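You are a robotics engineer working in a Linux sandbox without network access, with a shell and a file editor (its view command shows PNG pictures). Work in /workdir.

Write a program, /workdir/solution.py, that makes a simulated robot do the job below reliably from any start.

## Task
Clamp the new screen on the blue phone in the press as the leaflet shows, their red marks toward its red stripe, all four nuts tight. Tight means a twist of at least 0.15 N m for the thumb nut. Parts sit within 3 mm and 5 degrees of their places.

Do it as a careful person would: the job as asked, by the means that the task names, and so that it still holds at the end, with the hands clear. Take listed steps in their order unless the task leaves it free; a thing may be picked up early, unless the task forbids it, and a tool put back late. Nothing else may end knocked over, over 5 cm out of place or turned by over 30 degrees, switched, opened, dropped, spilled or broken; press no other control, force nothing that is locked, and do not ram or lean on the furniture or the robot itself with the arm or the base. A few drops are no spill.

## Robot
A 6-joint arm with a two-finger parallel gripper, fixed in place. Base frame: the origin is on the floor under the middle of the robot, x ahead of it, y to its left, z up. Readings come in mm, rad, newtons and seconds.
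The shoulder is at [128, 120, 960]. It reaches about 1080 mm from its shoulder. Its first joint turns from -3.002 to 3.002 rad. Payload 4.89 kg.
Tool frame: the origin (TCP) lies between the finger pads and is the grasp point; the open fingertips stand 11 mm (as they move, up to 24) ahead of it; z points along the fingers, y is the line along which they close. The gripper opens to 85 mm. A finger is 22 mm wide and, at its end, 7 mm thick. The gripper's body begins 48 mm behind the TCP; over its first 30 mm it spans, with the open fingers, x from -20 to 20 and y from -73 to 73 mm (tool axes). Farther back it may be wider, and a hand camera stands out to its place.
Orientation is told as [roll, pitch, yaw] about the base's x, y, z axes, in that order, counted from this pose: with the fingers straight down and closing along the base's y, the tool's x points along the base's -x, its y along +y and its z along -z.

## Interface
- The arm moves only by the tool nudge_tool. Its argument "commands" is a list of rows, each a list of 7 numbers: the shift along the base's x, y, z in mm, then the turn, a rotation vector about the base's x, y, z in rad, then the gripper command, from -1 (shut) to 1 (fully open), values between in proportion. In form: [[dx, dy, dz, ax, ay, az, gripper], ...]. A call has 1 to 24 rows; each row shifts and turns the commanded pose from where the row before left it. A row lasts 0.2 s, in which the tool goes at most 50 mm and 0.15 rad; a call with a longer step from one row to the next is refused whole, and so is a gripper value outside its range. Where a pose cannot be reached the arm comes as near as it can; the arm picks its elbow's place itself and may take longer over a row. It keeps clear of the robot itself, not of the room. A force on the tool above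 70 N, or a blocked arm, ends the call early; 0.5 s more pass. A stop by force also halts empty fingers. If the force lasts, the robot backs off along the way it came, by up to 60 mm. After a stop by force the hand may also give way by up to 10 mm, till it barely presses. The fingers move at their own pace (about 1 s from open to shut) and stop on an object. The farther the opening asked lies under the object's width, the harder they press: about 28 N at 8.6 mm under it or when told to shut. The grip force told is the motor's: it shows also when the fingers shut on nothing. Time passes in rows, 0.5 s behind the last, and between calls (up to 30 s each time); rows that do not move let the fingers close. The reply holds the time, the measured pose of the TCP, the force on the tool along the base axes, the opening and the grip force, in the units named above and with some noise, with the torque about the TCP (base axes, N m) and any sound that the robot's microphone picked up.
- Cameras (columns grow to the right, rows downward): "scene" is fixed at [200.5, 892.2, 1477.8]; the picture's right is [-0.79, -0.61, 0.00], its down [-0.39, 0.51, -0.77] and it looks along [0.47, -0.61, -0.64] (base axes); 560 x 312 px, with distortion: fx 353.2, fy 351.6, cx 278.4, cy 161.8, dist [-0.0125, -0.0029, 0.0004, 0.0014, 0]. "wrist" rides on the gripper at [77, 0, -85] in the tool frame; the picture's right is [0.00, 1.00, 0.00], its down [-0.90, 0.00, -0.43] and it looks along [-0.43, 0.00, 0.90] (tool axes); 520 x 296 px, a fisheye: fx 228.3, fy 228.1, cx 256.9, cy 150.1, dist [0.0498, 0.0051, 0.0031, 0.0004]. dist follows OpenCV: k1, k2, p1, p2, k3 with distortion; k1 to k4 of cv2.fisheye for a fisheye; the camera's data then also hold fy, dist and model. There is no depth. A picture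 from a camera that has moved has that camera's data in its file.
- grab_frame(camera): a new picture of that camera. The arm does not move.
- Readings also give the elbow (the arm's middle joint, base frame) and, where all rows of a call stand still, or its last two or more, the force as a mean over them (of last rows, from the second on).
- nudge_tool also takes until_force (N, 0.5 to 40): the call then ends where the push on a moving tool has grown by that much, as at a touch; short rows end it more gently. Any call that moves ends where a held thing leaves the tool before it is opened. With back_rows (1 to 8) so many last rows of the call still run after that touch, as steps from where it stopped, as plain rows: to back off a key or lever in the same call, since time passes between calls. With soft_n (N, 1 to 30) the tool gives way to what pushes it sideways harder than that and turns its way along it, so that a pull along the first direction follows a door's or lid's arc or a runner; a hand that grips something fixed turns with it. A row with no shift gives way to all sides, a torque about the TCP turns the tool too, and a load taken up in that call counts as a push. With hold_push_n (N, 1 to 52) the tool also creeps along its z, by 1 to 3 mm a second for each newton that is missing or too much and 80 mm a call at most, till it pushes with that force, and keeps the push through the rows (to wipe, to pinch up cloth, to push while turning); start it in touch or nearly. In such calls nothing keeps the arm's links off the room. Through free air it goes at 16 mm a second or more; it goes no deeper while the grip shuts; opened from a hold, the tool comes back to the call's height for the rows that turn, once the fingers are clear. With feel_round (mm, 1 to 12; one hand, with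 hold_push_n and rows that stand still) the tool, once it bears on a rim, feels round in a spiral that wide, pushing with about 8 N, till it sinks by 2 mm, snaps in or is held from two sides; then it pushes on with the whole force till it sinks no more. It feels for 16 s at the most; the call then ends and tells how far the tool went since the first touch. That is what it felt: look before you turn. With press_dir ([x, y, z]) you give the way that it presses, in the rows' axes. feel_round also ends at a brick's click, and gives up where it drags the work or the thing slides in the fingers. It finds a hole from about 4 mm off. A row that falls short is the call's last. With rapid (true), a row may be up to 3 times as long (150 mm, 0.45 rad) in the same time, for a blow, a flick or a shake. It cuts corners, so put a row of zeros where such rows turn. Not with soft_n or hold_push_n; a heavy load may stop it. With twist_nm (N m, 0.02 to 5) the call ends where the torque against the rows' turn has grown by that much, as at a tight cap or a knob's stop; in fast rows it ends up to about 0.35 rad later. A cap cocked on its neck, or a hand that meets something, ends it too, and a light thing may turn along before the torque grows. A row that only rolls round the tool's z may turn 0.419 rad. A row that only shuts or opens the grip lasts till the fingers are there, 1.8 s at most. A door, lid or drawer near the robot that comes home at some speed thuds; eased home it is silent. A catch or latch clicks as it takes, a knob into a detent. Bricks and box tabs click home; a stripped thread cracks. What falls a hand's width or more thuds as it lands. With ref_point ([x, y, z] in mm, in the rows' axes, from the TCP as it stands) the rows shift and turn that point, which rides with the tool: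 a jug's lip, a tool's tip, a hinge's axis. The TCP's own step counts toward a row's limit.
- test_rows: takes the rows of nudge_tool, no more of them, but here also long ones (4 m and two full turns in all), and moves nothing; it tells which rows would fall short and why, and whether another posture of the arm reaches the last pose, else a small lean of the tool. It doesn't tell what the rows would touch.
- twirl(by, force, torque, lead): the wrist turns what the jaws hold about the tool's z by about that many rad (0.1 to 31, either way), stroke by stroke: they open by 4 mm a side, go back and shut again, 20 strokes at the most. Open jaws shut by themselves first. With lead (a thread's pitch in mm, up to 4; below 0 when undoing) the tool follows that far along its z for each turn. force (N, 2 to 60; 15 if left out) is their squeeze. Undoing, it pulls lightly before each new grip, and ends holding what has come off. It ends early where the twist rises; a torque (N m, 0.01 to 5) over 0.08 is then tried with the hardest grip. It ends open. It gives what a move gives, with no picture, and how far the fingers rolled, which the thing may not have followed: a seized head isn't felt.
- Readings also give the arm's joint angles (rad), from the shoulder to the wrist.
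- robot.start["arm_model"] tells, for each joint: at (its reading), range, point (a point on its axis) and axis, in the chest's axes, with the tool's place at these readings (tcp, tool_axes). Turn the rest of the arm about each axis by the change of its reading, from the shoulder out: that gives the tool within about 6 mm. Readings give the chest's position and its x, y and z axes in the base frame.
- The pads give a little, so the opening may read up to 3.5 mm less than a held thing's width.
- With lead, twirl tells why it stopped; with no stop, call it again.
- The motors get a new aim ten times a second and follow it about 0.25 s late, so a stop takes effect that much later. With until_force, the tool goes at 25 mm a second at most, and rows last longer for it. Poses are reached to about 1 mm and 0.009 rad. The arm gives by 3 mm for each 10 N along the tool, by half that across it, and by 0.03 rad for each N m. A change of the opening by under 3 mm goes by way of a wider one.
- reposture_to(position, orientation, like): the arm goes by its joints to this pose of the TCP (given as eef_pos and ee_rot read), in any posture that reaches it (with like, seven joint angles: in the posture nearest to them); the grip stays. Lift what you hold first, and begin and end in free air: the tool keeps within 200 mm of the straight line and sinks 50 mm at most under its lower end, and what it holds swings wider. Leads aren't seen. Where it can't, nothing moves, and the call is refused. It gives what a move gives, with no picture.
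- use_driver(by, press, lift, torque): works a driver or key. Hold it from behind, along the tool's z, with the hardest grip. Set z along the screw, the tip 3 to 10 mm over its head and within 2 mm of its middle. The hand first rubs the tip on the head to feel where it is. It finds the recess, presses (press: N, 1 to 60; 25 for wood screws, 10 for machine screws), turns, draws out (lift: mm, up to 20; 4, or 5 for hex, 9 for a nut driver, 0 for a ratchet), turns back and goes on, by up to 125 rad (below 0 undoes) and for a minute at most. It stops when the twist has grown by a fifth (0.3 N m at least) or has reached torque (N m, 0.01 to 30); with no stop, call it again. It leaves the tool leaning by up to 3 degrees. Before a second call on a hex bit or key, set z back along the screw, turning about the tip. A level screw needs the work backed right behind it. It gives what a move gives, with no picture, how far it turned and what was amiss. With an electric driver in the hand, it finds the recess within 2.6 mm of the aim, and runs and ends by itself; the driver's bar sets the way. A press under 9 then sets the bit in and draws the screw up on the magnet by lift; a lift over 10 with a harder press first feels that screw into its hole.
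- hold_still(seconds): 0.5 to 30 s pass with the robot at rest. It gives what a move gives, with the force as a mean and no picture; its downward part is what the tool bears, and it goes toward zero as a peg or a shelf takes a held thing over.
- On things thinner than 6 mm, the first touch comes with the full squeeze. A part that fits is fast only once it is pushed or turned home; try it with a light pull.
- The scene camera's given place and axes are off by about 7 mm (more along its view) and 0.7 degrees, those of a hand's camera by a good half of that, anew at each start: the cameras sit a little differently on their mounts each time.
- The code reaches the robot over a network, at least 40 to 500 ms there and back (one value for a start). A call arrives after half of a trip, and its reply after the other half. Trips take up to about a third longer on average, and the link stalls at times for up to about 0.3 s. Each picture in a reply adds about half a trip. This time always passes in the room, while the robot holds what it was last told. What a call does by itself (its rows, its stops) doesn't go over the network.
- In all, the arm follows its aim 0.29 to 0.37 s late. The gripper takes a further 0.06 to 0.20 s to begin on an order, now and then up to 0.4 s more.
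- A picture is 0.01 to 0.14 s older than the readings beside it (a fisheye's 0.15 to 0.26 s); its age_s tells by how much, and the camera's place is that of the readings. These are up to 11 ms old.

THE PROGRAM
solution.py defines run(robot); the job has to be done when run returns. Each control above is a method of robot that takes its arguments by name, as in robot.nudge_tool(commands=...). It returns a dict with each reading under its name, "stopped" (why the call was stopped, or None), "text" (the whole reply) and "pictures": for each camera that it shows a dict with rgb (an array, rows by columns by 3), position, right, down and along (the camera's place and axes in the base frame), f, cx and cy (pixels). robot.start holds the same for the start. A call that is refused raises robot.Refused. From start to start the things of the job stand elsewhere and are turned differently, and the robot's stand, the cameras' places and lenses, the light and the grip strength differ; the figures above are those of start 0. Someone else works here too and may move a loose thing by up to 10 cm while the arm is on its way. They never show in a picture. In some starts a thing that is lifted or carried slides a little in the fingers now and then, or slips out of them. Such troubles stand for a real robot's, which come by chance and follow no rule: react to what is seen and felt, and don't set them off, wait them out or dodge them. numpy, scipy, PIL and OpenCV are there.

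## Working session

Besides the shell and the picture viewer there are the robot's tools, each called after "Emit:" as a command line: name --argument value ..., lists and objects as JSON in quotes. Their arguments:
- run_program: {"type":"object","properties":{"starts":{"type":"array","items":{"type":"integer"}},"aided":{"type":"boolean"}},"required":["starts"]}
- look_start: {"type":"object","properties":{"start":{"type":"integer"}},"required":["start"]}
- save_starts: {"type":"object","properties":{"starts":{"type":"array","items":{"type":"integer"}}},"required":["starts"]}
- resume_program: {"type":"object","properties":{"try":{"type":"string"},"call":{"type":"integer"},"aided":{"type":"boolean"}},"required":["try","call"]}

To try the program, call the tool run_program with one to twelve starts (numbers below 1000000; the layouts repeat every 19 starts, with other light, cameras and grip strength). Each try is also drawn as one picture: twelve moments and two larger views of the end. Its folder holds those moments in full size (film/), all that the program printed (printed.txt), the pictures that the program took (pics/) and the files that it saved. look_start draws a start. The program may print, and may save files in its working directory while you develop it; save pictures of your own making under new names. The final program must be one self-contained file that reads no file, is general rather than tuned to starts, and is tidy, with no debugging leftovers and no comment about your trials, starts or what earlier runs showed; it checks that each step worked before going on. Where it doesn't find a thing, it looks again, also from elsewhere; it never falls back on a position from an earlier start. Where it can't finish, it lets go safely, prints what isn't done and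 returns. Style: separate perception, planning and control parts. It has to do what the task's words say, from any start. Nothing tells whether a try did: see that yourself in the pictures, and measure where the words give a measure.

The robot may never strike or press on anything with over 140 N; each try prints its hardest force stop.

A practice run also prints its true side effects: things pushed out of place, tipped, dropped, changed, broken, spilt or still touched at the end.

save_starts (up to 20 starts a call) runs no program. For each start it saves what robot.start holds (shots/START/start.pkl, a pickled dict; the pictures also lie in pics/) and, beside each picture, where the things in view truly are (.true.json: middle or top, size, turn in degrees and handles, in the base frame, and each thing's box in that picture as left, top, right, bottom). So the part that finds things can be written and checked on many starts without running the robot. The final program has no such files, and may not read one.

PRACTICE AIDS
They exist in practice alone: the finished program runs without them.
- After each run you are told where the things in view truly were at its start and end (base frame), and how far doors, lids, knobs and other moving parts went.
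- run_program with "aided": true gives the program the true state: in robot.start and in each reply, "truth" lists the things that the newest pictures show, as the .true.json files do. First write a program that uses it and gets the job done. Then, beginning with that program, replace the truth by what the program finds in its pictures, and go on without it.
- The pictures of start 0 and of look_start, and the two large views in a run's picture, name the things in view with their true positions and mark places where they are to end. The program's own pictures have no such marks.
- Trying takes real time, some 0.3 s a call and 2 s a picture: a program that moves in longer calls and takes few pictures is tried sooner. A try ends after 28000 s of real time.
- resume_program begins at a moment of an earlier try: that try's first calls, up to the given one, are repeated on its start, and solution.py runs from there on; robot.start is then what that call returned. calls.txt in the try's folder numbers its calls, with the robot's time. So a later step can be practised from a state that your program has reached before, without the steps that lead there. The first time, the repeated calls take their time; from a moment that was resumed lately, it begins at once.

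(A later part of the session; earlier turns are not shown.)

Emit:
run_program --starts '[38,39,40]'

```text
start 38: the program ran to its end; ended at 1205 s after 760 calls; force stops 0; side effects: none; picture: runs/013_start38/film.png
truly, at the start (base frame, mm): blue phone middle [630.0, 542.0, 756.0], turned -91.0 degrees; new screen middle [633.0, 634.0, 753.0], turned -91.0 degrees; yellow rubber pad middle [784.0, 538.0, 754.0], turned -91.0 degrees; pressure plate middle [786.0, 630.0, 756.0], turned -91.0 degrees; clamp bar middle [784.0, 217.0, 744.0], turned -97.0 degrees; clamp bar middle [831.0, 245.0, 744.0], turned -93.0 degrees; corner stop middle [571.0, 460.0, 749.0], turned 6.0 degrees; nylon washer middle [723.0, 296.0, 754.0], turned -90.0 degrees; corner stop middle [878.0, 147.0, 749.0], turned 0.0 degrees; nylon washer middle [723.0, 250.0, 754.0], turned -90.0 degrees; corner stop middle [660.0, 221.0, 749.0], turned 105.0 degrees; nylon washer middle [723.0, 204.0, 754.0], turned -90.0 degrees; corner stop middle [600.0, 141.0, 749.0], turned -10.0 degrees; nylon washer middle [723.0, 158.0, 754.0], turned -90.0 degrees; thumb nut middle [603.0, 282.0, 748.0], turned -27.0 degrees; thumb nut middle [595.0, 375.0, 748.0], turned -81.0 degrees
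truly, at the end (base frame, mm): blue phone middle [719.0, 406.0, 756.0], turned -90.0 degrees; new screen middle [719.0, 406.0, 761.0], turned -90.0 degrees; yellow rubber pad middle [718.0, 405.0, 765.0], turned -90.0 degrees; pressure plate middle [719.0, 405.0, 771.0], turned -90.0 degrees; clamp bar middle [689.0, 405.0, 780.0], turned -90.0 degrees; clamp bar middle [781.0, 303.0, 752.0], turned -139.0 degrees; corner stop middle [785.0, 375.0, 762.0], turned 88.0 degrees; nylon washer middle [723.0, 296.0, 754.0], turned -90.0 degrees; corner stop middle [652.0, 436.0, 761.0], turned -89.0 degrees; nylon washer middle [723.0, 250.0, 754.0], turned -90.0 degrees; corner stop middle [785.0, 436.0, 762.0], turned -179.0 degrees; nylon washer middle [723.0, 204.0, 754.0], turned -90.0 degrees; corner stop middle [652.0, 374.0, 761.0], turned -2.0 degrees; nylon washer middle [723.0, 158.0, 754.0], turned -90.0 degrees; thumb nut middle [603.0, 282.0, 748.0], turned -27.0 degrees; thumb nut middle [595.0, 375.0, 748.0], turned -81.0 degrees
#126 Looking again: the corner stop isn't where it was
#372 Looking again: the clamp bar isn't in the fingers
#419 Looking again: the clamp bar isn't in the fingers
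#460 Looking again: stopped in row 5: the force on the tool changed by as much as was asked; the commanded pose now
#496 Looking again: no clamp bar can be taken
#532 Looking again: no clamp bar can be taken
#573 Looking again: stopped in row 5: the force on the tool changed by as much as was asked; the commanded pose now
#609 Looking again: no clamp bar can be taken
#645 Looking again: no clamp bar can be taken
#686 Looking again: stopped in row 5: the force on the tool changed by as much as was asked; the commanded pose now
#722 Looking again: no clamp bar can be taken
#758 Stopped: a clamp bar couldn't be mounted
#760 Not done: mounting a clamp bar, mounting a washer, mounting a washer, mounting a washer, mounting a washer, mo

start 39: the program ran to its end; ended at 2729 s after 1223 calls; force stops 0; side effects: none; picture: runs/013_start39/film.png
truly, at the start (base frame, mm): blue phone middle [684.0, 487.0, 756.0], turned -89.0 degrees; new screen middle [683.0, 579.0, 753.0], turned -89.0 degrees; yellow rubber pad middle [838.0, 488.0, 754.0], turned -89.0 degrees; pressure plate middle [837.0, 580.0, 756.0], turned -89.0 degrees; clamp bar middle [883.0, 94.0, 744.0], turned 1.0 degrees; clamp bar middle [882.0, 185.0, 744.0], turned -91.0 degrees; corner stop middle [604.0, 317.0, 749.0], turned -123.0 degrees; nylon washer middle [764.0, 248.0, 754.0], turned -90.0 degrees; corner stop middle [684.0, 225.0, 749.0], turned 152.0 degrees; nylon washer middle [764.0, 202.0, 754.0], turned -90.0 degrees; corner stop middle [821.0, 143.0, 749.0], turned 3.0 degrees; nylon washer middle [765.0, 156.0, 754.0], turned -90.0 degrees; corner stop middle [681.0, 174.0, 749.0], turned 122.0 degrees; nylon washer middle [765.0, 110.0, 754.0], turned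 -90.0 degrees; thumb nut middle [697.0, 275.0, 748.0], turned -109.0 degrees; thumb nut middle [621.0, 393.0, 748.0], turned -141.0 degrees
truly, at the end (base frame, mm): blue phone middle [768.0, 354.0, 756.0], turned -90.0 degrees; yellow rubber pad middle [768.0, 354.0, 765.0], turned -90.0 degrees; pressure plate middle [768.0, 352.0, 771.0], turned -90.0 degrees; clamp bar middle [738.0, 355.0, 784.0], turned -90.0 degrees; clamp bar middle [798.0, 355.0, 784.0], turned 90.0 degrees; corner stop middle [701.0, 386.0, 761.0], turned -89.0 degrees; nylon washer middle [738.0, 309.0, 797.0], turned -90.0 degrees; corner stop middle [835.0, 321.0, 769.0], turned 91.0 degrees; nylon washer middle [800.0, 341.0, 792.0], turned -85.0 degrees; corner stop middle [701.0, 322.0, 768.0], turned 0.0 degrees; nylon washer middle [738.0, 403.0, 783.0], turned -90.0 degrees; corner stop middle [835.0, 386.0, 761.0], turned -180.0 degrees; thumb nut middle [697.0, 275.0, 748.0], turned -109.0 degrees; thumb nut middle [738.0, 403.0, 794.0], turned 29.0 degrees; thumb nut middle [645.0, 244.0, 748.0], turned -75.0 degrees; thumb nut middle [798.0, 403.0, 794.0], turned -57.0 degrees
#150 Looking again: the corner stop isn't where it was
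#278 unverified rubber pad
#1221 Stopped: a thumb nut couldn't be mounted
#1223 Not done: mounting a thumb nut, mounting a thumb nut, tightening a thumb nut, tightening a thumb nut, tighteni

start 40: the program ran to its end; ended at 399 s after 217 calls; force stops 1, the hardest at 101 N; side effects: none; picture: runs/013_start40/film.png
truly, at the start (base frame, mm): blue phone middle [674.0, 482.0, 756.0], turned -85.0 degrees; new screen middle [666.0, 574.0, 753.0], turned -85.0 degrees; yellow rubber pad middle [828.0, 497.0, 754.0], turned -85.0 degrees; pressure plate middle [819.0, 588.0, 756.0], turned -85.0 degrees; clamp bar middle [841.0, 172.0, 744.0], turned -88.0 degrees; clamp bar middle [885.0, 179.0, 744.0], turned -88.0 degrees; corner stop middle [631.0, 204.0, 749.0], turned 60.0 degrees; nylon washer middle [772.0, 235.0, 754.0], turned -90.0 degrees; corner stop middle [635.0, 383.0, 749.0], turned -174.0 degrees; nylon washer middle [772.0, 189.0, 754.0], turned -90.0 degrees; corner stop middle [655.0, 99.0, 749.0], turned -138.0 degrees; nylon washer middle [772.0, 143.0, 754.0], turned -90.0 degrees; corner stop middle [945.0, 90.0, 749.0], turned 21.0 degrees; nylon washer middle [772.0, 97.0, 754.0], turned -90.0 degrees; thumb nut middle [619.0, 281.0, 748.0], turned 73.0 degrees; thumb nut middle [689.0, 275.0, 748.0], turned -109.0 degrees
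truly, at the end (base frame, mm): blue phone middle [674.0, 482.0, 756.0], turned -85.0 degrees; new screen middle [666.0, 574.0, 753.0], turned -85.0 degrees; yellow rubber pad middle [828.0, 497.0, 754.0], turned -85.0 degrees; pressure plate middle [819.0, 588.0, 756.0], turned -85.0 degrees; clamp bar middle [841.0, 172.0, 744.0], turned -88.0 degrees; clamp bar middle [875.0, 181.0, 744.0], turned -82.0 degrees; corner stop middle [701.0, 324.0, 761.0], turned 1.0 degrees; nylon washer middle [772.0, 235.0, 754.0], turned -90.0 degrees; corner stop middle [835.0, 325.0, 761.0], turned 90.0 degrees; nylon washer middle [772.0, 189.0, 754.0], turned -90.0 degrees; corner stop middle [835.0, 385.0, 761.0], turned -180.0 degrees; nylon washer middle [772.0, 143.0, 754.0], turned -90.0 degrees; corner stop middle [945.0, 90.0, 749.0], turned 21.0 degrees; nylon washer middle [772.0, 97.0, 754.0], turned -90.0 degrees; thumb nut middle [619.0, 281.0, 748.0], turned 73.0 degrees; thumb nut middle [689.0, 275.0, 748.0], turned -109.0 degrees
#64 Looking again: the corner stop isn't where it was
#180 Looking again: stopped in row 3: the force on the tool passed its limit at 101 N (the readings are from after 
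#216 Stopped: row 1 steps farther than a row can; nothing moved
#216 Not done: mounting a corner stop, mounting a blue phone, mounting a new screen, mounting a rubber pad, mountin
```

```bash
cd /workdir && ls -la --time-style=full-iso runs/013_start*/log.txt runs/013_start*/calls.txt; cat > lg.sh <<'E'
#!/bin/bash
# lg.sh run from to : log lines between call numbers
awk -v a=$2 -v b=$3 '/^   #/{n=substr($1,2)+0} n>=a&&n<=b' runs/$1/log.txt | sed -e 's/; the commanded.*//' -e "s/'hold_push_n': \([0-9]*\), 'feel_round': \([0-9]*\), 'press_dir': \[0, 0, -1\]/feel \1 \2/" -e "s/: the force on the tool changed by as much as was asked/ FORCE/" -e "s/{'stops so far[^}]*}//" -e 's/array//g' -e 's/  */ /g' | cut -c1-${4:-210}
E
chmod +x lg.sh; ./lg.sh 013_start38 335 372; ./lg.sh 013_start38 405 460 | grep -v "^ corner\|^ washer\|^ thumb\|SEATED\|pic wrist"
```

```text
-rw-r--r-- 1 agent agent  17419 1970-01-01 00:00:00.000000000 +0000 runs/013_start38/calls.txt
-rw-r--r-- 1 agent agent  84685 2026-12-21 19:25:10.668914896 +0000 runs/013_start38/log.txt
-rw-r--r-- 1 agent agent  28834 1970-01-01 00:00:00.000000000 +0000 runs/013_start39/calls.txt
-rw-r--r-- 1 agent agent 159826 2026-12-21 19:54:15.268988016 +0000 runs/013_start39/log.txt
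-rw-r--r-- 1 agent agent   4791 1970-01-01 00:00:00.000000000 +0000 runs/013_start40/calls.txt
-rw-r--r-- 1 agent agent  24363 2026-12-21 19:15:22.392890240 +0000 runs/013_start40/log.txt
 #335 nudge5 {'until_force': 6} t 523.3 [782.2, 217.0, 766.2] [-0.17 0.29 83.31] F [-1.0, -1.3, -0.4] [-0.01, 0.03, 0.02] gap 28.1 0.0 
SETTLE [782.99 217.67 765.64] [ 0. 0. 83.04]
 #336 nudge1 t 524.2 [783.0, 217.3, 764.2] [-0.17 0.29 83.31] F [-0.3, -0.2, 0.0] [0.02, -0.03, -0.01] gap 28.1 0.1 
 #337 nudge1 t 525.2 [783.1, 217.4, 766.7] [ 0.06 -0.11 82.79] F [-0.4, 0.1, 0.2] [0.04, -0.04, -0.01] gap 28.1 0.0 
 #338 nudge1 t 526.1 [782.5, 218.5, 765.1] [ 0.17 0. 82.79] F [1.6, 0.5, -0.3] [-0.01, 0.0, -0.02] gap 28.1 0.1 
 #339 nudge1 t 527.1 [782.9, 217.6, 766.5] [-0.23 0.29 83.31] F [0.0, -0.2, 1.2] [0.02, 0.0, -0.01] gap 28.1 0.0 
 #340 nudge1 t 528.0 [782.4, 218.3, 765.1] [-0.23 -0.4 83.31] F [-0.5, -1.0, 0.4] [0.02, -0.01, -0.02] gap 28.1 0.0 
 #341 nudge1 t 529.0 [783.3, 217.2, 766.2] [ 0.23 -0.11 82.79] F [0.1, 0.0, -0.1] [-0.03, -0.01, 0.0] gap 28.1 0.0 
 #342 nudge1 t 530.4 [783.3, 217.1, 766.2] [ 0.11 0. 82.79] F [-0.05, 0.18, -0.06] [-0.03, -0.02, 0.0] gap 20.0 17.8 
 #343 nudge3 t 531.7 [783.5, 216.3, 782.6] [ 0.23 -0.11 82.68] F [0.1, -0.1, -1.6] [-0.01, 0.02, -0.02] gap 20.0 17.8 
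 #344 nudge24 t 537.5 [694.2, 389.6, 834.5] [ 0. 0. -76.6] F [-0.1, -0.6, -0.3] [-0.02, 0.03, -0.03] gap 20.0 18.2 
 #345 nudge2 t 538.7 [686.6, 404.0, 834.0] [ 0. -0.11 -90.13] F [-0.1, -0.1, -1.0] [-0.01, -0.01, -0.02] gap 20.0 17.8 
 #347 pic wrist
INHAND clamp bar [ 0.52 -0.45 -24.9 ] rpy [0. 0.91 0.2 ] sup 0.88 seen 0.71 d [ 0.52 -0.45 0.62] [0. 0.91 0.2 ]
SETTLE [687.21 403.63 822.01] [ 0. -0.91 89.82]
 #348 nudge24 t 545.7 [687.2, 404.2, 823.3] [ 0. -0.52 69.5 ] F [0.2, -0.4, -0.5] [0.0, 0.0, 0.0] gap 20.0 18.1 
 #349 nudge3 t 547.1 [687.8, 403.5, 822.9] [ 0. -0.52 89.73] F [0.0, 0.0, -0.5] [-0.01, -0.01, -0.02] gap 20.0 17.6 
 #350 nudge1 t 548.0 [687.8, 403.4, 822.9] [ 0. -1.2 89.73] F [-0.7, -0.3, -0.8] [-0.01, -0.03, 0.01] gap 20.0 18.1 
 #351 nudge1 t 549.0 [687.0, 404.2, 821.3] [ 0. -1.09 89.73] F [-0.2, 0.1, -0.4] [0.02, 0.02, -0.04] gap 20.0 18.3 
 #352 nudge1 t 550.0 [687.9, 403.5, 822.5] [ 0.06 -0.4 90.13] F [1.3, -0.1, -1.2] [0.0, 0.01, -0.01] gap 20.0 18.5 
 #353 nudge1 t 550.9 [687.1, 404.5, 822.3] [ 0. -1.09 89.73] F [0.2, -0.8, -1.4] [0.01, 0.02, -0.02] gap 20.0 18.0 
 #354 nudge1 t 551.9 [687.3, 403.0, 822.2] [ 0. -1.2 89.61] F [-0.3, 0.2, -0.8] [0.01, -0.02, 0.01] gap 20.0 17.7 
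 #355 nudge1 t 552.8 [687.1, 403.2, 821.9] [ 0.11 -0.4 90.13] F [-0.5, -0.9, -0.5] [-0.03, -0.02, 0.02] gap 20.0 18.3 
 #356 nudge1 t 553.8 [686.5, 403.5, 823.0] [ 0. -1.09 89.67] F [-0.2, -0.2, -0.4] [0.01, 0.01, 0.0] gap 20.0 18.1 
 #357 nudge13 {'until_force': 3} t 555.3 [686.2, 404.1, 820.3] [ 0. -1.09 89.67] F [0.4, 0.5, 0.1] [0.01, -0.02, 0.05] gap 20.0 18.0 STOP stopped in row 4 FORCE
 #358 nudge4 {feel 10 3} t 563.4 [689.0, 404.3, 801.0] [ 0.52 -0.92 89.61] F [1.74, -0.01, 4.99] [-0.03, 0.02, -0.03] gap 20.0 17.9 STOP stopped in row 4: it sank and bears again, or is held from two sides
INSERT True clamp bar miss [ 0.67 -1.57 0.99] [ 0.51 -0.01 -0.2 ]
 #359 nudge1 t 564.5 [689.7, 404.9, 801.0] [ 0.52 -0.92 89.61] F [-0.02, 0.33, -0.08] [0.01, 0.02, -0.04] gap 29.0 0.1 
 #360 nudge4 t 566.1 [690.2, 405.1, 820.9] [ 0.52 -0.92 89.61] F [0.7, -0.2, 0.0] [-0.01, 0.02, 0.01] gap 29.0 0.1 
 #361 nudge2 t 567.2 [688.6, 405.1, 845.3] [ 0.52 -0.92 89.61] F [-1.0, 0.1, -0.5] [-0.02, 0.02, -0.04] gap 29.0 0.1 
 #363 pic wrist
VERIFY clamp bar [688.3 406.17 775.12] rpy [ 0. 0. 90.03] sup 0.74 seen 1.00 moved [ 0.63 1.63 -0. ] 0.0
PLAN ('clamp bar [830.88 244.73 740.12] rpy [ 0. 0. 87.4] sup 0.98 seen 1.00', 'grasp', ([ 0. , 3.76, 28.59]), ([-9., 0., 0.]), 'cost 22', 'seat', ([30., 0., 23.]))
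 #364 nudge6 t 572.2 [826.1, 247.4, 818.1] [-8.88 -0.11 87.38] F [-0.3, -0.6, 0.3] [-0.02, 0.03, -0.02] gap 29.0 0.0 
 #366 pic wrist
TRACK clamp bar [830.82 245.6 740.12] rpy [ 0. 0. 87.16] sup 0.77 seen 0.93 moved [-0.07 0.87 0. ] -0.2
 #367 nudge2 t 574.8 [828.3, 243.3, 793.5] [-8.88 -0.11 87.38] F [1.0, 0.2, -0.3] [-0.03, -0.01, -0.02] gap 29.0 0.0 
 #368 nudge4 {'until_force': 6} t 577.4 [827.0, 245.3, 769.1] [-9.28 0.17 86.86] F [0.2, -0.2, 0.4] [0.03, -0.01, -0.01] gap 29.0 0.0 
SETTLE [827.06 245.78 768.71] [-9. 0. 87.16]
 #369 nudge1 t 578.3 [827.8, 245.9, 767.4] [-9.28 0.17 86.86] F [-0.6, -1.3, 0.1] [0.01, -0.01, 0.02] gap 29.0 0.1 
 #370 nudge1 t 579.3 [826.5, 246.1, 767.5] [-9. -0.17 87.43] F [-0.9, -0.5, -0.4] [-0.02, 0.01, -0.02] gap 29.0 0.0 
 #371 nudge1 t 580.2 [826.9, 245.2, 768.3] [-9.28 0.17 86.92] F [-0.7, -0.2, 0.4] [0.02, 0.01, 0.01] gap 29.0 0.1 
 #372 nudge1 t 581.8 [827.0, 245.5, 771.5] [-9.28 0.17 86.92] F [-0.14, -0.01, 2.16] [0.02, -0.02, 0.02] gap 12.0 0.2 STOP stopped in row 1: the held thing left the tool
>>> Looking again: the clamp bar isn't in the fingers
 #406 nudge4 t 624.3 [741.1, 455.0, 860.6] [-24.92 0.11 0. ] F [0.4, -0.1, 0.7] [-0.02, 0.01, -0.03] gap 85.2 0.1 
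STOCK press [717.67 404.55 752.12] [0. 0. 0.02] leaflet [858.67 404.6 740.12] [0. 0. 0.02]
 clamp bar [834.94 244.44 740.12] rpy [ 0. 0. 86.78] sup 0.97 seen 1.00 
PLAN ('clamp bar [834.94 244.44 740.12] rpy [ 0. 0. 86.78] sup 0.97 seen 1.00', 'grasp', ([-2.89, 3.76, 29.75]), ([-9., -7., -0.]), 'cost 30', 'seat', ([30., 0., 23.]))
 #409 nudge16 t 643.6 [827.8, 246.4, 850.7] [-9. -7.1 87.09] F [-0.5, -0.4, 0.7] [-0.02, 0.02, 0.03] gap 29.3 0.0 
 #410 nudge1 t 644.6 [832.3, 239.3, 814.2] [-8.88 -6.82 86.57] F [-0.3, 0.1, -0.4] [0.0, 0.02, 0.02] gap 29.3 0.0 
TRACK clamp bar [835.05 244.81 740.12] rpy [ 0. 0. 86.63] sup 0.81 seen 0.89 moved [0.11 0.37 0. ] -0.2
 #413 nudge1 t 647.0 [832.1, 239.2, 796.2] [-8.88 -6.7 86.57] F [0.5, -0.2, 0.0] [0.05, -0.02, 0.0] gap 29.3 0.0 
 #414 nudge5 {'until_force': 6} t 648.8 [831.7, 243.9, 772.4] [-9.28 -7.1 86.69] F [0.6, -0.7, -0.2] [0.02, 0.0, -0.01] gap 29.3 0.0 
SETTLE [831.13 242.15 769.87] [-9. -7. 86.63]
 #415 nudge1 t 649.8 [831.6, 242.5, 770.3] [-9.28 -7.1 86.69] F [-0.4, 0.2, -0.2] [0.03, -0.03, -0.02] gap 29.3 0.0 
 #416 nudge1 t 651.1 [831.6, 242.5, 770.4] [-9.28 -7.1 86.69] F [-0.04, -0.11, 0.27] [0.0, 0.02, 0.01] gap 20.0 16.5 
 #417 nudge3 t 652.5 [831.5, 242.5, 785.4] [-9.28 -6.99 86.69] F [0.1, 1.1, -0.3] [-0.01, -0.01, 0.01] gap 20.0 16.6 
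 #418 nudge1 t 653.8 [831.0, 243.0, 792.4] [-9.28 -6.99 86.69] F [-0.2, 0.9, 0.0] [0.03, 0.0, -0.01] gap 19.2 14.5 
 #419 nudge24 t 656.0 [811.6, 283.4, 829.0] [-6.76 -7.22 45.21] F [-0.1, 0.5, 0.2] [-0.03, -0.03, 0.0] gap 11.1 0.1 STOP stopped in row 8: the held thing left the tool
>>> Looking again: the clamp bar isn't in the fingers
 #420 nudge2 t 657.2 [811.2, 282.8, 840.1] [-6.82 -7.22 45.09] F [0.3, -1.4, -0.2] [-0.02, -0.02, 0.0] gap 11.1 0.0 
 #421 nudge3 t 658.5 [800.8, 267.6, 879.1] [-6.82 -7.28 45.09] F [-0.4, 0.7, 0.4] [0.04, 0.0, 0.0] gap 11.1 0.1 
 #422 nudge1 t 660.5 [800.4, 267.3, 879.4] [-6.82 -7.28 45.09] F [-0.16, 0.11, -0.26] [0.0, 0.0, 0.0] gap 85.1 0.0 
 #423 nudge19 t 665.9 [616.6, 635.1, 941.8] [ -0.29 0. -68.81] F [-0.2, -0.8, 0.1] [0.02, 0.01, 0.0] gap 85.1 0.1 
 #426 nudge4 t 669.8 [724.6, 573.1, 942.0] [ -0.17 0. -68.81] F [0.4, 0.7, 0.4] [0.04, -0.02, 0.02] gap 85.1 0.1 
 #429 nudge5 t 673.1 [729.1, 405.0, 941.4] [ -0.17 0.11 -68.81] F [-1.0, -0.8, -1.0] [0.0, -0.01, -0.01] gap 85.1 0.1 
 #432 nudge4 t 676.2 [608.6, 447.8, 943.6] [ 0.11 -0.11 -68.87] F [0.1, 0.3, -0.9] [-0.04, -0.01, -0.03] gap 85.1 0.1 
 #435 nudge5 t 679.4 [606.9, 262.8, 944.4] [ 0.11 0.23 -68.75] F [-0.1, -0.5, 0.0] [0.02, 0.03, 0.01] gap 85.1 0.1 
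 #438 nudge4 t 682.4 [737.9, 253.8, 943.3] [ -0.23 0.11 -68.81] F [0.8, 0.3, 0.4] [0.01, -0.01, 0.0] gap 85.1 0.0 
 #441 nudge4 t 685.4 [779.6, 103.0, 942.3] [ 0. 0.23 -68.81] F [-1.0, 0.0, 0.9] [0.02, 0.02, 0.02] gap 85.1 0.0 
 #444 nudge5 t 688.8 [619.6, 94.1, 942.0] [ 0.11 0. -68.81] F [-1.0, -0.4, 0.8] [0.03, 0.02, -0.04] gap 85.1 0.0 
 #447 nudge14 t 693.8 [741.1, 351.2, 859.8] [24.69 0.29 0.11] F [-0.2, 1.2, -1.3] [0.02, 0.04, 0.04] gap 85.1 0.2 
 #450 nudge4 t 697.0 [743.3, 407.1, 871.8] [ 0.29 -0.17 0.11] F [-0.7, 0.0, -0.3] [0.01, 0.01, -0.01] gap 85.1 0.0 
 #453 nudge4 t 700.8 [742.8, 455.3, 862.3] [-24.69 0. 0. ] F [-0.4, -0.4, 0.7] [0.02, 0.02, 0.0] gap 85.1 0.2 
STOCK press [717.67 404.55 752.12] [0. 0. 0.02] leaflet [858.67 404.6 740.12] [0. 0. 0.02]
 clamp bar [725.64 816.02 748.48] rpy [28.34 -0.88 -0.23] sup 0.72 seen 1.00 
PLAN ('clamp bar [725.64 816.02 748.48] rpy [28.34 -0.88 -0.23] sup 0.72 seen 1.00', 'grasp', ([-10.15, 0. , 27.92]), ([ 0., -25., 0.]), 'cost 25', 'seat', ([30., 0., 23.]))
 #456 nudge14 t 718.0 [717.9, 803.6, 818.3] [ 31.11 -22.92 -12.61] F [-0.8, -0.7, 0.3] [0.01, -0.01, 0.01] gap 29.4 0.1 
TRACK clamp bar [724.39 817.52 749.26] rpy [28.34 -0.9 -0.19] sup 0.70 seen 0.86 moved [-1.25 1.49 0.78] 0.0
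 #459 nudge1 t 720.6 [717.0, 804.1, 801.5] [ 31.11 -22.92 -12.61] F [0.6, -0.7, 0.3] [-0.01, -0.01, -0.03] gap 29.4 0.0 
 #460 nudge5 {'until_force': 6} t 722.3 [712.9, 804.1, 785.8] [ 31.17 -22.92 -12.72] F [0.6, 0.6, 0.5] [0.01, 0.0, -0.02] gap 29.4 0.3 STOP stopped in row 5 FORCE
>>> Looking again: stopped in row 5 FORCE
```

```bash
cd /workdir && ./lg.sh 013_start40 62 64 | tail -8;  ./lg.sh 013_start40 97 99 | grep "stop\|STOCK";  ./lg.sh 013_start40 172 184; ./lg.sh 013_start40 213 216 | grep "stop\|STOCK\|#\|PLAN\|bar"
```

```text
 #62 nudge21 t 118.3 [639.9, 384.3, 812.0] [-0.23 -0.23 5.79] F [0.5, 1.0, -0.5] [0.01, 0.02, -0.01] gap 35.3 0.0 
 #64 pic wrist
TRACK FAILED corner stop [635.03 381.62 739.95] rpy [ 0. 0. -174.34] sup 0.90 seen 1.00
>>> Looking again: the corner stop isn't where it was
 #172 nudge8 {'until_force': 3} t 300.7 [840.5, 324.8, 786.1] [-0.29 2.18 0.23] F [-0.3, -0.2, 0.2] [-0.03, 0.01, 0.03] gap 26.3 30.0 STOP stopped in row 6 FORCE
 #173 nudge4 {feel 10 3} t 307.8 [840.9, 325.0, 778.5] [-0.17 2.41 0.46] F [0.93, 0.9, 6.69] [-0.01, -0.03, 0.0] gap 26.3 30.3 STOP stopped in row 4: it sank and bears again, or is held from two sides
INSERT True corner stop miss [ 0.7 -0.52 0.03] [0.15 0.17 0.6 ]
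 #174 nudge1 t 309.4 [841.8, 325.6, 777.6] [-0.17 2.41 0.46] F [-0.14, -0.31, 0.49] [-0.01, 0.01, 0.02] gap 35.4 0.1 
 #175 nudge4 t 311.1 [841.2, 325.3, 797.3] [-0.17 2.29 0.52] F [0.3, -0.1, -0.7] [0.01, 0.01, 0.04] gap 35.4 0.2 
 #176 nudge2 t 312.5 [841.2, 324.5, 822.5] [-0.17 2.29 0.52] F [-0.3, -0.5, -0.2] [0.02, -0.02, -0.03] gap 35.4 0.1 
 #178 pic wrist
VERIFY corner stop [834.89 323.68 751.95] rpy [ 0. 0. 89.75] sup 0.99 seen 1.00 moved [0.4 0.47 0. ] -0.2
PLAN ('corner stop [945.47 87.73 739.95] rpy [ 0. 0. 21.71] sup 0.94 seen 1.00', 'grasp', ([ -0. , -12.9 , 27.94]), ([ 0., -7., 90.]), 'cost 11', 'seat', ([-66.4, 30.4, 0. ]))
 #179 nudge18 t 319.5 [946.9, 83.6, 937.5] [ -0.52 -6.7 108.69] F [0.3, 0.0, -0.3] [-0.01, -0.01, 0.0] gap 35.4 0.1 {'out of reach, approached as far as the arm can': 'row 18 (row 18: joint 3 at its end (1 is a
 #180 nudge3 t 321.1 [965.7, 70.8, 890.9] [ -3.78 4.07 109.09] F [-0.6, 1.2, 1.2] [-0.03, 0.03, 0.0] gap 35.4 0.1 STOP stopped in row 3: the force on the tool passed its limit at 101 N (the readings are from af
>>> Looking again: stopped in row 3: the force on the tool passed its limit at 101 N (the readings are from after the stop)
 #181 nudge1 t 323.5 [965.1, 69.9, 893.3] [ -3.78 2.41 109.61] F [0.1, -0.22, 0.15] [-0.01, 0.02, 0.0] gap 85.1 0.0 
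 #182 nudge24 t 329.2 [710.9, 509.5, 935.2] [ -0.4 -2.58 -42.91] F [-0.2, 0.6, -0.7] [-0.01, 0.01, -0.01] gap 85.1 0.1 
 #183 nudge4 t 331.0 [667.9, 582.5, 940.8] [ 0. -2.81 -68.18] F [0.0, -0.4, 0.1] [-0.03, 0.01, 0.0] gap 85.1 0.1 
 #213 nudge4 t 369.1 [794.6, 402.9, 862.4] [-24.69 -0.11 -0.17] F [0.1, -0.2, -0.7] [0.01, 0.02, -0.03] gap 85.1 0.1 
 #215 pic wrist
STOCK press [768.09 353.62 751.95] [ 0. 0. -0.] leaflet [909.1 351.62 739.95] [0. 0. 0.29]
 corner stop [834.49 384.02 751.95] rpy [ 0. 0. 180.] sup 0.00 seen 0.00 SEATED
 corner stop [701.69 323.22 751.95] rpy [ 0. 0. -0.] sup 0.00 seen 0.00 SEATED
 corner stop [834.49 323.22 751.95] rpy [ 0. 0. 90.] sup 0.00 seen 0.00 SEATED
 corner stop [944.41 88.1 741.94] rpy [ 0. 0. 20.61] sup 0.92 seen 1.00 
 clamp bar [841.3 171.14 739.95] rpy [ 0. 0. 91.78] sup 0.96 seen 1.00 
 clamp bar [875.09 179.63 739.95] rpy [ 0. 0. 98.17] sup 0.96 seen 1.00 
PLAN ('corner stop [944.41 88.1 741.94] rpy [ 0. 0. 20.61] sup 0.92 seen 1.00', 'grasp', ([ -0. , -12.9 , 27.94]), ([ 0., -7., 90.]), 'cost 11', 'seat', ([-66.4, 30.4, 0. ]))
 #216 nudge21 t 398.8 [936.5, 99.3, 997.3] [ -1.72 -6.42 102.62] F [0.4, -0.9, 0.5] [-0.02, -0.02, 0.03] gap 34.8 0.0 {'out of reach, approached as far as the arm can': 'row 20 (row 20: joint 3 at its end (1 is
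>>> Not done: mounting a corner stop, mounting a blue phone, mounting a new screen, mounting a rubber pad, mounting a pressure plate, mounting a clamp bar, mounting a clamp bar, mounting a washer, mounting a wa
```

```bash
cd /workdir && ./lg.sh 013_start39 60 420 190| grep -v "^ #.*nudge[0-9]* t\|pic wrist\|SETTLE\|^ [a-z]" | sed -n 1,90p
```

```text
MOUNT [0.62191, 1.69967, 4.59425, -0.00693, 0.0025, -0.00084] ['press [767.27 355.39 751.57] rpy [0. 0. 0.02] sup 0.94 seen 1.00', 'rubber pad [836.95 489.17 752.49] rpy [0. 0. 0.4] sup 1.00
STOCK press [767.27 355.39 751.57] [0. 0. 0.02] leaflet [908.28 353.43 739.57] [0. 0. 0.3]
PLAN ('corner stop [820.76 142.83 739.57] rpy [0. 0. 3.53] sup 0.94 seen 1.00', 'grasp', ([-6. , 0. , 26.77]), ([0., 0., 0.]), 'cost 0', 'seat', ([-66.4, -30.4, 0. ]))
TRACK corner stop [820.86 143.29 739.57] rpy [0. 0. 2.77] sup 1.00 seen 1.00 moved [0.11 0.46 0. ] -0.8
 #88 nudge5 {'until_force': 6} t 147.6 [815.2, 141.9, 769.5] [0. 0. 2.92] F [0.1, -0.3, -0.5] [0.0, -0.01, 0.01] gap 35.6 0.0 
INHAND corner stop [ 7.33 0.13 -27.69] rpy [ 0. -0.3 -0.14] sup 0.92 seen 0.59 d [ 1.33 0.13 -0.92] [ 0. -0.3 -0.14]
 #99 nudge8 {'until_force': 3} t 163.0 [694.5, 324.7, 785.7] [-0.11 0.11 0.06] F [1.5, 0.5, -1.0] [0.02, -0.03, 0.01] gap 26.0 29.1 STOP stopped in row 6 FORCE
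 #100 nudge4 {feel 10 3} t 170.2 [695.3, 325.2, 778.5] [-0.69 0.4 0. ] F [0.87, -0.31, 6.92] [-0.01, 0.0, 0.0] gap 26.0 29.7 STOP stopped in row 4: it sank and bears again, or is held from t
INSERT True corner stop miss [ 1.56 0.02 -0.81] [-0.69 0.1 -0.15]
VERIFY corner stop [701.44 325.42 751.57] rpy [ 0. 0. -1.04] sup 0.99 seen 1.00 moved [0.56 0.44 0. ] -1.1
PLAN ('corner stop [603.13 317.55 739.57] rpy [ 0. 0. -122.94] sup 0.92 seen 1.00', 'grasp', ([-0. , -6. , 26.77]), ([ 0., 0., 90.]), 'cost 0', 'seat', ([-66.4, 30.4, 0. ]))
TRACK corner stop [604.08 317.51 739.57] rpy [ 0. 0. -122.44] sup 1.00 seen 1.00 moved [ 0.95 -0.04 0. ] 0.5
 #110 nudge5 {'until_force': 6} t 183.3 [599.7, 320.8, 768.4] [ -0.23 -0.11 -32.83] F [-0.1, -0.2, 0.0] [-0.03, 0.04, 0.0] gap 35.2 0.0 
INHAND corner stop [ 6.59 0.55 -27.42] rpy [ 0.66 -0. -89.6 ] sup 0.99 seen 0.55 d [ 0.59 0.55 -0.64] [-0. -0.66 0.4 ]
 #120 nudge8 {'until_force': 3} t 196.2 [695.5, 385.0, 782.2] [ 0. 0.8 -0.23] F [1.3, 1.2, -1.0] [0.01, -0.02, 0.0] gap 26.1 28.1 STOP stopped in row 7 FORCE
 #121 nudge4 {feel 10 3} t 214.0 [695.2, 385.7, 778.2] [ 0.11 -0.29 0. ] F [-0.27, -0.3, 6.91] [-0.23, 0.07, 0.01] gap 26.1 28.0 {'the tool went since the first touch': [-0.3, 0.8, -0.2]}
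INSERT True corner stop miss [-0.53 1.06 -0.75] [0.95 0.11 0.38]
VERIFY corner stop [701.18 386.45 751.57] rpy [ 0. 0. -89.85] sup 1.00 seen 1.00 moved [0.32 0.67 0. ] 0.1
PLAN ('corner stop [679.95 174.21 739.57] rpy [ 0. 0. 123.53] sup 0.88 seen 1.00', 'grasp', ([-6. , 0. , 26.77]), ([ 0., 0., 180.]), 'cost 0', 'seat', ([66.4, 30.4, 0. ]))
TRACK corner stop [680.43 174.35 739.57] rpy [ 0. 0. 122.98] sup 1.00 seen 1.00 moved [0.47 0.14 0. ] -0.6
 #131 nudge5 {'until_force': 6} t 228.5 [683.5, 168.6, 767.6] [ -0.4 0.23 -56.61] F [-0.2, -0.3, 0.2] [-0.01, -0.03, -0.02] gap 35.5 0.1 
INHAND corner stop [ -5.91 0.57 -27.04] rpy [ -0.01 2.58 179.58] sup 0.97 seen 0.61 d [ 0.09 0.57 -0.27] [ 0.01 -2.58 -0.42]
 #142 nudge8 {'until_force': 3} t 245.2 [841.3, 385.4, 778.8] [-0.11 2.52 0.23] F [1.1, -0.5, -0.6] [0.01, 0.0, -0.01] gap 25.8 34.3 STOP stopped in row 8 FORCE
INSERT True corner stop miss [-0.54 -0.08 0.48] [ 0.12 0.06 -0.2 ]
VERIFY corner stop [834.25 385.81 751.57] rpy [ 0. 0. -179.5] sup 1.00 seen 1.00 moved [0.59 0. 0. ] 0.5
PLAN ('corner stop [683.13 225.19 739.57] rpy [ 0. 0. 152.5] sup 0.87 seen 1.00', 'grasp', ([-0. , -6. , 26.77]), ([ 0., 0., -90.]), 'cost 0', 'seat', ([ 66.4, -30.4, 0. ]))
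TRACK FAILED corner stop [683.13 225.19 739.57] rpy [ 0. 0. 152.5] sup 0.87 seen 1.00
>>> Looking again: the corner stop isn't where it was
STOCK press [767.27 355.39 751.57] [0. 0. 0.02] leaflet [908.28 353.43 739.57] [0. 0. 0.3]
PLAN ('corner stop [611.86 240.63 739.57] rpy [ 0. 0. 155.66] sup 0.86 seen 1.00', 'grasp', ([-0. , -6. , 26.77]), ([ 0., 0., -90.]), 'cost 0', 'seat', ([ 66.4, -30.4, 0. ]))
TRACK corner stop [611.44 240.71 739.57] rpy [ 0. 0. 154.76] sup 1.00 seen 1.00 moved [-0.42 0.08 0. ] -0.9
 #191 nudge5 {'until_force': 6} t 331.2 [614.0, 247.6, 769.0] [ 0.11 0.23 64.97] F [-0.2, 0.5, 0.2] [0.01, -0.02, 0.01] gap 35.1 0.1 
INHAND corner stop [ -5.68 0.23 -27.5 ] rpy [-0.78 -0.01 89.21] sup 0.99 seen 0.61 d [ 0.32 0.23 -0.73] [ 0.01 -0.78 -0.79]
 #202 nudge8 {'until_force': 3} t 347.7 [840.3, 324.8, 780.5] [0.11 0.63 0.69] F [1.4, -0.8, -0.7] [-0.04, 0.0, 0.03] gap 25.9 34.5 STOP stopped in row 8 FORCE
 #203 nudge4 {feel 10 3} t 354.1 [840.9, 324.8, 778.0] [-0.11 0.97 1.32] F [1.73, -0.21, 7.45] [0.0, 0.01, 0.02] gap 25.9 34.9 STOP stopped in row 4: it sank and bears again, or is held from
INSERT True corner stop miss [-0.18 -1.07 -0.97] [0.2 0.12 0.51]
VERIFY corner stop [834.13 325.29 751.57] rpy [ 0. 0. 90.76] sup 1.00 seen 1.00 moved [0.45 0.28 0. ] 0.7
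PLAN ('blue phone [683.11 487.83 751.57] rpy [0. 0. 0.64] sup 0.99 seen 1.00', 'grasp', ([ 0. , 0. , 21.01]), ([0., 0., 0.]), 'cost 0', 'seat', ([0., 0., 0.]))
TRACK blue phone [683.3 487.81 751.57] rpy [0. 0. 0.52] sup 0.99 seen 1.00 moved [ 0.19 -0.02 0. ] -0.1
 #213 nudge5 {'until_force': 6} t 367.2 [684.2, 488.7, 774.2] [0. 0.23 0.69] F [0.1, 0.3, -0.6] [-0.01, 0.03, 0.0] gap 67.2 0.1 
INHAND blue phone [ -0.59 0.64 -19.79] rpy [-0. 0.1 -0.17] sup 0.99 seen 0.97 d [-0.59 0.64 1.22] [-0. 0.1 -0.17]
 #228 nudge13 {'until_force': 3} t 387.6 [768.3, 354.9, 772.8] [0.11 0. 0.17] F [1.0, -0.4, 0.3] [-0.05, 0.11, 0.01] gap 58.2 28.3 STOP stopped in row 13 FORCE
 #229 nudge4 {feel 10 3} t 405.1 [766.6, 354.4, 771.8] [-0.11 -0.63 -2.01] F [-0.03, 0.45, 6.41] [0.07, 0.14, 0.81] gap 58.2 28.4 {'the tool went since the first touch': [-1.9, -0.5, -0.7]}
INSERT True blue phone miss [-1.03 -0.38 0.44] [-0.11 -0.53 -2.2 ]
VERIFY blue phone [766.87 355.29 751.57] rpy [ 0. 0. -0.93] sup 1.00 seen 1.00 moved [-0.4 -0.1 0. ] -1.0
PLAN ('new screen [681.92 580.09 751.57] rpy [0. 0. 0.64] sup 0.93 seen 1.00', 'grasp', ([ 0. , 0. , 16.01]), ([0., 0., 0.]), 'cost 0', 'seat', ([0., 0., 8.]))
TRACK new screen [682.74 580.01 751.57] rpy [0. 0. 0.54] sup 0.87 seen 1.00 moved [ 0.82 -0.08 0. ] -0.1
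 #240 nudge5 {'until_force': 6} t 420.1 [683.3, 580.2, 769.2] [0. 0. 0.57] F [-0.6, 0.3, -0.6] [-0.04, 0.02, -0.01] gap 67.2 0.0 
INHAND new screen [ 0.05 0.76 -16.36] rpy [ 0. -0.29 -0.26] sup 0.97 seen 0.88 d [ 0.05 0.76 -0.36] [ 0. -0.29 -0.26]
 #249 nudge9 {'until_force': 3} t 434.2 [767.1, 354.2, 783.8] [ 0.11 -0.11 0.23] F [0.5, -0.2, -0.6] [-0.03, -0.01, -0.01] gap 57.8 34.4 STOP stopped in row 6 FORCE
 #250 nudge4 {feel 10 3} t 441.2 [768.7, 356.3, 778.8] [-0.29 0.17 0.11] F [0.03, -0.63, 7.32] [-0.04, -0.01, -0.01] gap 57.8 34.2 STOP stopped in row 4: it sank and bears again, or is held 
INSERT True new screen miss [1.43 1.59 2.86] [-0.29 -0.12 -0.16]
VERIFY new screen [768.05 356.62 759.57] rpy [ 0. 0. -0.15] sup 0.98 seen 1.00 moved [0.77 1.22 0. ] -0.2
PLAN ('rubber pad [837.47 489.57 751.57] rpy [0. 0. 0.62] sup 1.00 seen 1.00', 'grasp', ([-2.38, 0. , 20.7 ]), ([ 0., -7., 0.]), 'cost 7', 'seat', ([ 0., 0., 10.]))
TRACK rubber pad [837.47 489.24 751.57] rpy [0. 0. 0.52] sup 1.00 seen 1.00 moved [-0.01 -0.32 0. ] -0.1
 #260 nudge5 {'until_force': 6} t 453.8 [835.6, 489.9, 774.0] [ 0. -6.7 0.52] F [-0.4, -0.6, 0.1] [0.01, 0.02, 0.0] gap 67.7 0.1 
INHAND rubber pad [ -0.29 0.95 -21.36] rpy [-0. 6.48 0.01] sup 0.99 seen 0.85 d [-0.12 0.95 -0.52] [-0. -0.52 0.01]
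 #272 nudge8 {'until_force': 3} t 470.2 [765.4, 354.7, 787.5] [ 0. -6.3 -0.06] F [0.4, 0.4, 0.8] [-0.02, 0.0, -0.01] gap 57.3 34.9 STOP stopped in row 6 FORCE
 #273 nudge4 {feel 10 3} t 485.8 [766.3, 356.3, 782.6] [-0.17 -6.47 -0.57] F [-0.24, -0.11, 7.19] [0.02, -0.06, 0.11] gap 57.3 34.3 STOP stopped in row 4: it sank and bears again, or is held
INSERT True rubber pad miss [ 1.16 1.77 -0.23] [-0.17 0. -0.6 ]
VERIFY rubber pad [768.66 356.9 761.57] rpy [ 0. 0. -0.24] sup 0.94 seen 1.00 moved [1.38 1.51 0. ] -0.3
>>> unverified rubber pad
PLAN ('pressure plate [837.4 581.48 751.57] rpy [0. 0. 0.55] sup 0.80 seen 1.00', 'grasp', ([-6.35, 0. , 22.03]), ([ 0., -19., 0.]), 'cost 19', 'seat', ([ 0., 0., 15.]))
TRACK pressure plate [839.01 581.02 751.57] rpy [0. 0. 0.47] sup 0.79 seen 1.00 moved [ 1.61 -0.46 0. ] -0.1
 #283 nudge5 {'until_force': 6} t 498.0 [832.6, 581.5, 775.4] [ 0. -19.02 0.4 ] F [-0.6, 0.2, 0.2] [-0.01, 0.0, 0.01] gap 67.6 0.1 
INHAND pressure plate [ -2.33 0.51 -22.84] rpy [ 0. 18.73 -0.07] sup 0.91 seen 0.84 d [-1.16 0.51 0.05] [ 0. -0.27 -0.07]
 #300 nudge5 {'until_force': 3} t 520.1 [762.5, 354.9, 789.6] [ -0.4 -18.74 0.11] F [1.8, 1.3, -1.7] [0.05, -0.04, 0.01] gap 58.1 33.9 STOP stopped in row 5 FORCE
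INSERT True pressure plate miss [ 0.36 -0.13 0.64] [-0.36 -0.01 -0.1 ]
VERIFY pressure plate [769.22 355.51 766.57] rpy [0. 0. 0.16] sup 0.91 seen 1.00 moved [1.95 0.12 0. ] 0.1
PLAN ('clamp bar [883.03 94.6 739.57] rpy [ 0. 0. -179.21] sup 0.97 seen 1.00', 'grasp', ([ 0. , 0. , 25.52]), ([ 0., 0., 180.]), 'cost 0', 'seat', ([-30., 0., 23.]))
TRACK clamp bar [883.03 94.63 739.57] rpy [ 0. 0. -179.24] sup 0.76 seen 1.00 moved [0. 0.03 0. ] -0.0
 #310 nudge5 {'until_force': 6} t 534.2 [882.8, 95.1, 766.5] [0. 0. 0.92] F [-0.3, -0.6, 0.1] [-0.01, 0.01, 0.02] gap 29.2 0.1 
INHAND clamp bar [ -0.13 -0.58 -23.92] rpy [ 0. -0.53 179.98] sup 0.86 seen 0.71 d [-0.13 -0.58 1.6 ] [-0. 0.53 -0.02]
 #327 nudge13 {'until_force': 3} t 558.2 [738.2, 355.6, 800.2] [ 0. -0.8 -89.61] F [-0.6, 0.0, 0.2] [0.02, -0.02, -0.03] gap 19.9 27.2 STOP stopped in row 13 FORCE
 #328 nudge4 {feel 10 3} t 575.6 [737.4, 355.9, 799.2] [ 0.11 0. -88.92] F [0.6, 0.64, 6.48] [0.16, -0.11, -0.45] gap 19.9 27.1 {'the tool went since the first touch': [-0.8, 0.2, -0.5]}
INSERT True clamp bar miss [0.63 0.41 0.71] [-0.11 -0.53 1.04]
VERIFY clamp bar [737.11 355.06 774.57] rpy [ 0. 0. 90.49] sup 0.72 seen 1.00 moved [-0.16 -0.32 0. ] 0.5
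PLAN ('clamp bar [881.59 185.41 739.57] rpy [ 0. 0. 89.09] sup 0.99 seen 1.00', 'grasp', ([ 0. , 3.76, 28.59]), ([-9., 0., 0.]), 'cost 22', 'seat', ([30., 0., 23.]))
TRACK clamp bar [881.2 185.82 739.57] rpy [ 0. 0. 88.91] sup 0.97 seen 0.94 moved [-0.38 0.41 0. ] -0.2
 #339 nudge5 {'until_force': 6} t 594.5 [876.7, 186.8, 770.6] [-9.22 -0.23 89.21] F [-0.3, 0.2, 0.1] [0.0, 0.01, 0.01] gap 29.1 0.1 
INHAND clamp bar [ -2.23 -0.32 -27.14] rpy [-0. 1.12 -0.17] sup 0.87 seen 0.74 d [-2.23 -0.32 0.18] [-0. 1.12 -0.17]
 #356 nudge13 {'until_force': 3} t 620.3 [797.7, 354.2, 805.5] [ 0.11 -0.92 -90.13] F [-0.2, -0.5, 1.2] [0.04, 0.0, 0.05] gap 20.3 28.9 STOP stopped in row 12 FORCE
 #357 nudge4 {feel 10 3} t 627.8 [797.0, 353.4, 804.1] [ 0.92 -0.8 -90.07] F [0.51, 0.05, 6.86] [0.09, 0.02, 0.03] gap 19.9 27.9 STOP stopped in row 4: it sank and bears again, or is held fr
INHAND clamp bar [ -1.97 -0.54 -27.07] rpy [-0. 1.41 -0. ] sup 0.88 seen 0.73 d [ 0.26 -0.22 0.07] [0. 0.28 0.16]
 #366 nudge13 {'until_force': 3} t 640.1 [797.3, 353.9, 804.2] [ 0.11 -1.32 -90.07] F [-0.5, -0.2, 0.7] [0.08, 0.02, -0.01] gap 19.9 27.9 STOP stopped in row 13 FORCE
 #367 nudge4 {feel 10 3} t 647.4 [798.2, 354.9, 803.7] [ -0.63 -1.72 -90.13] F [0.4, -0.58, 7.4] [0.03, 0.02, -0.01] gap 19.9 27.9 STOP stopped in row 4: it sank and bears again, or is held 
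INHAND clamp bar [ -2.3 -0.83 -26.72] rpy [-0. 2.29 0.1 ] sup 0.91 seen 0.72 d [-0.33 -0.29 0.36] [0. 0.88 0.1 ]
 #380 nudge13 {'until_force': 3} t 666.8 [797.4, 356.2, 820.5] [-0.17 -2.01 90.07] F [3.1, -2.1, -0.8] [0.07, -0.08, 0.03] gap 19.9 28.0 STOP stopped in row 4 FORCE
 #381 nudge4 {feel 10 3} t 686.1 [797.0, 355.1, 802.6] [-1.26 -2.06 90.81] F [0.65, -0.36, 6.27] [0.04, -0.02, -0.32] gap 19.9 27.2 {'the tool went since the first touch': [-0.2, -0.8, -0.9]
INHAND clamp bar [ 0.71 1.09 -28.83] rpy [-0. 2.16 -0.38] sup 0.77 seen 0.71 d [ 3.01 1.93 -2.12] [ 0. -0.13 -0.48]
```

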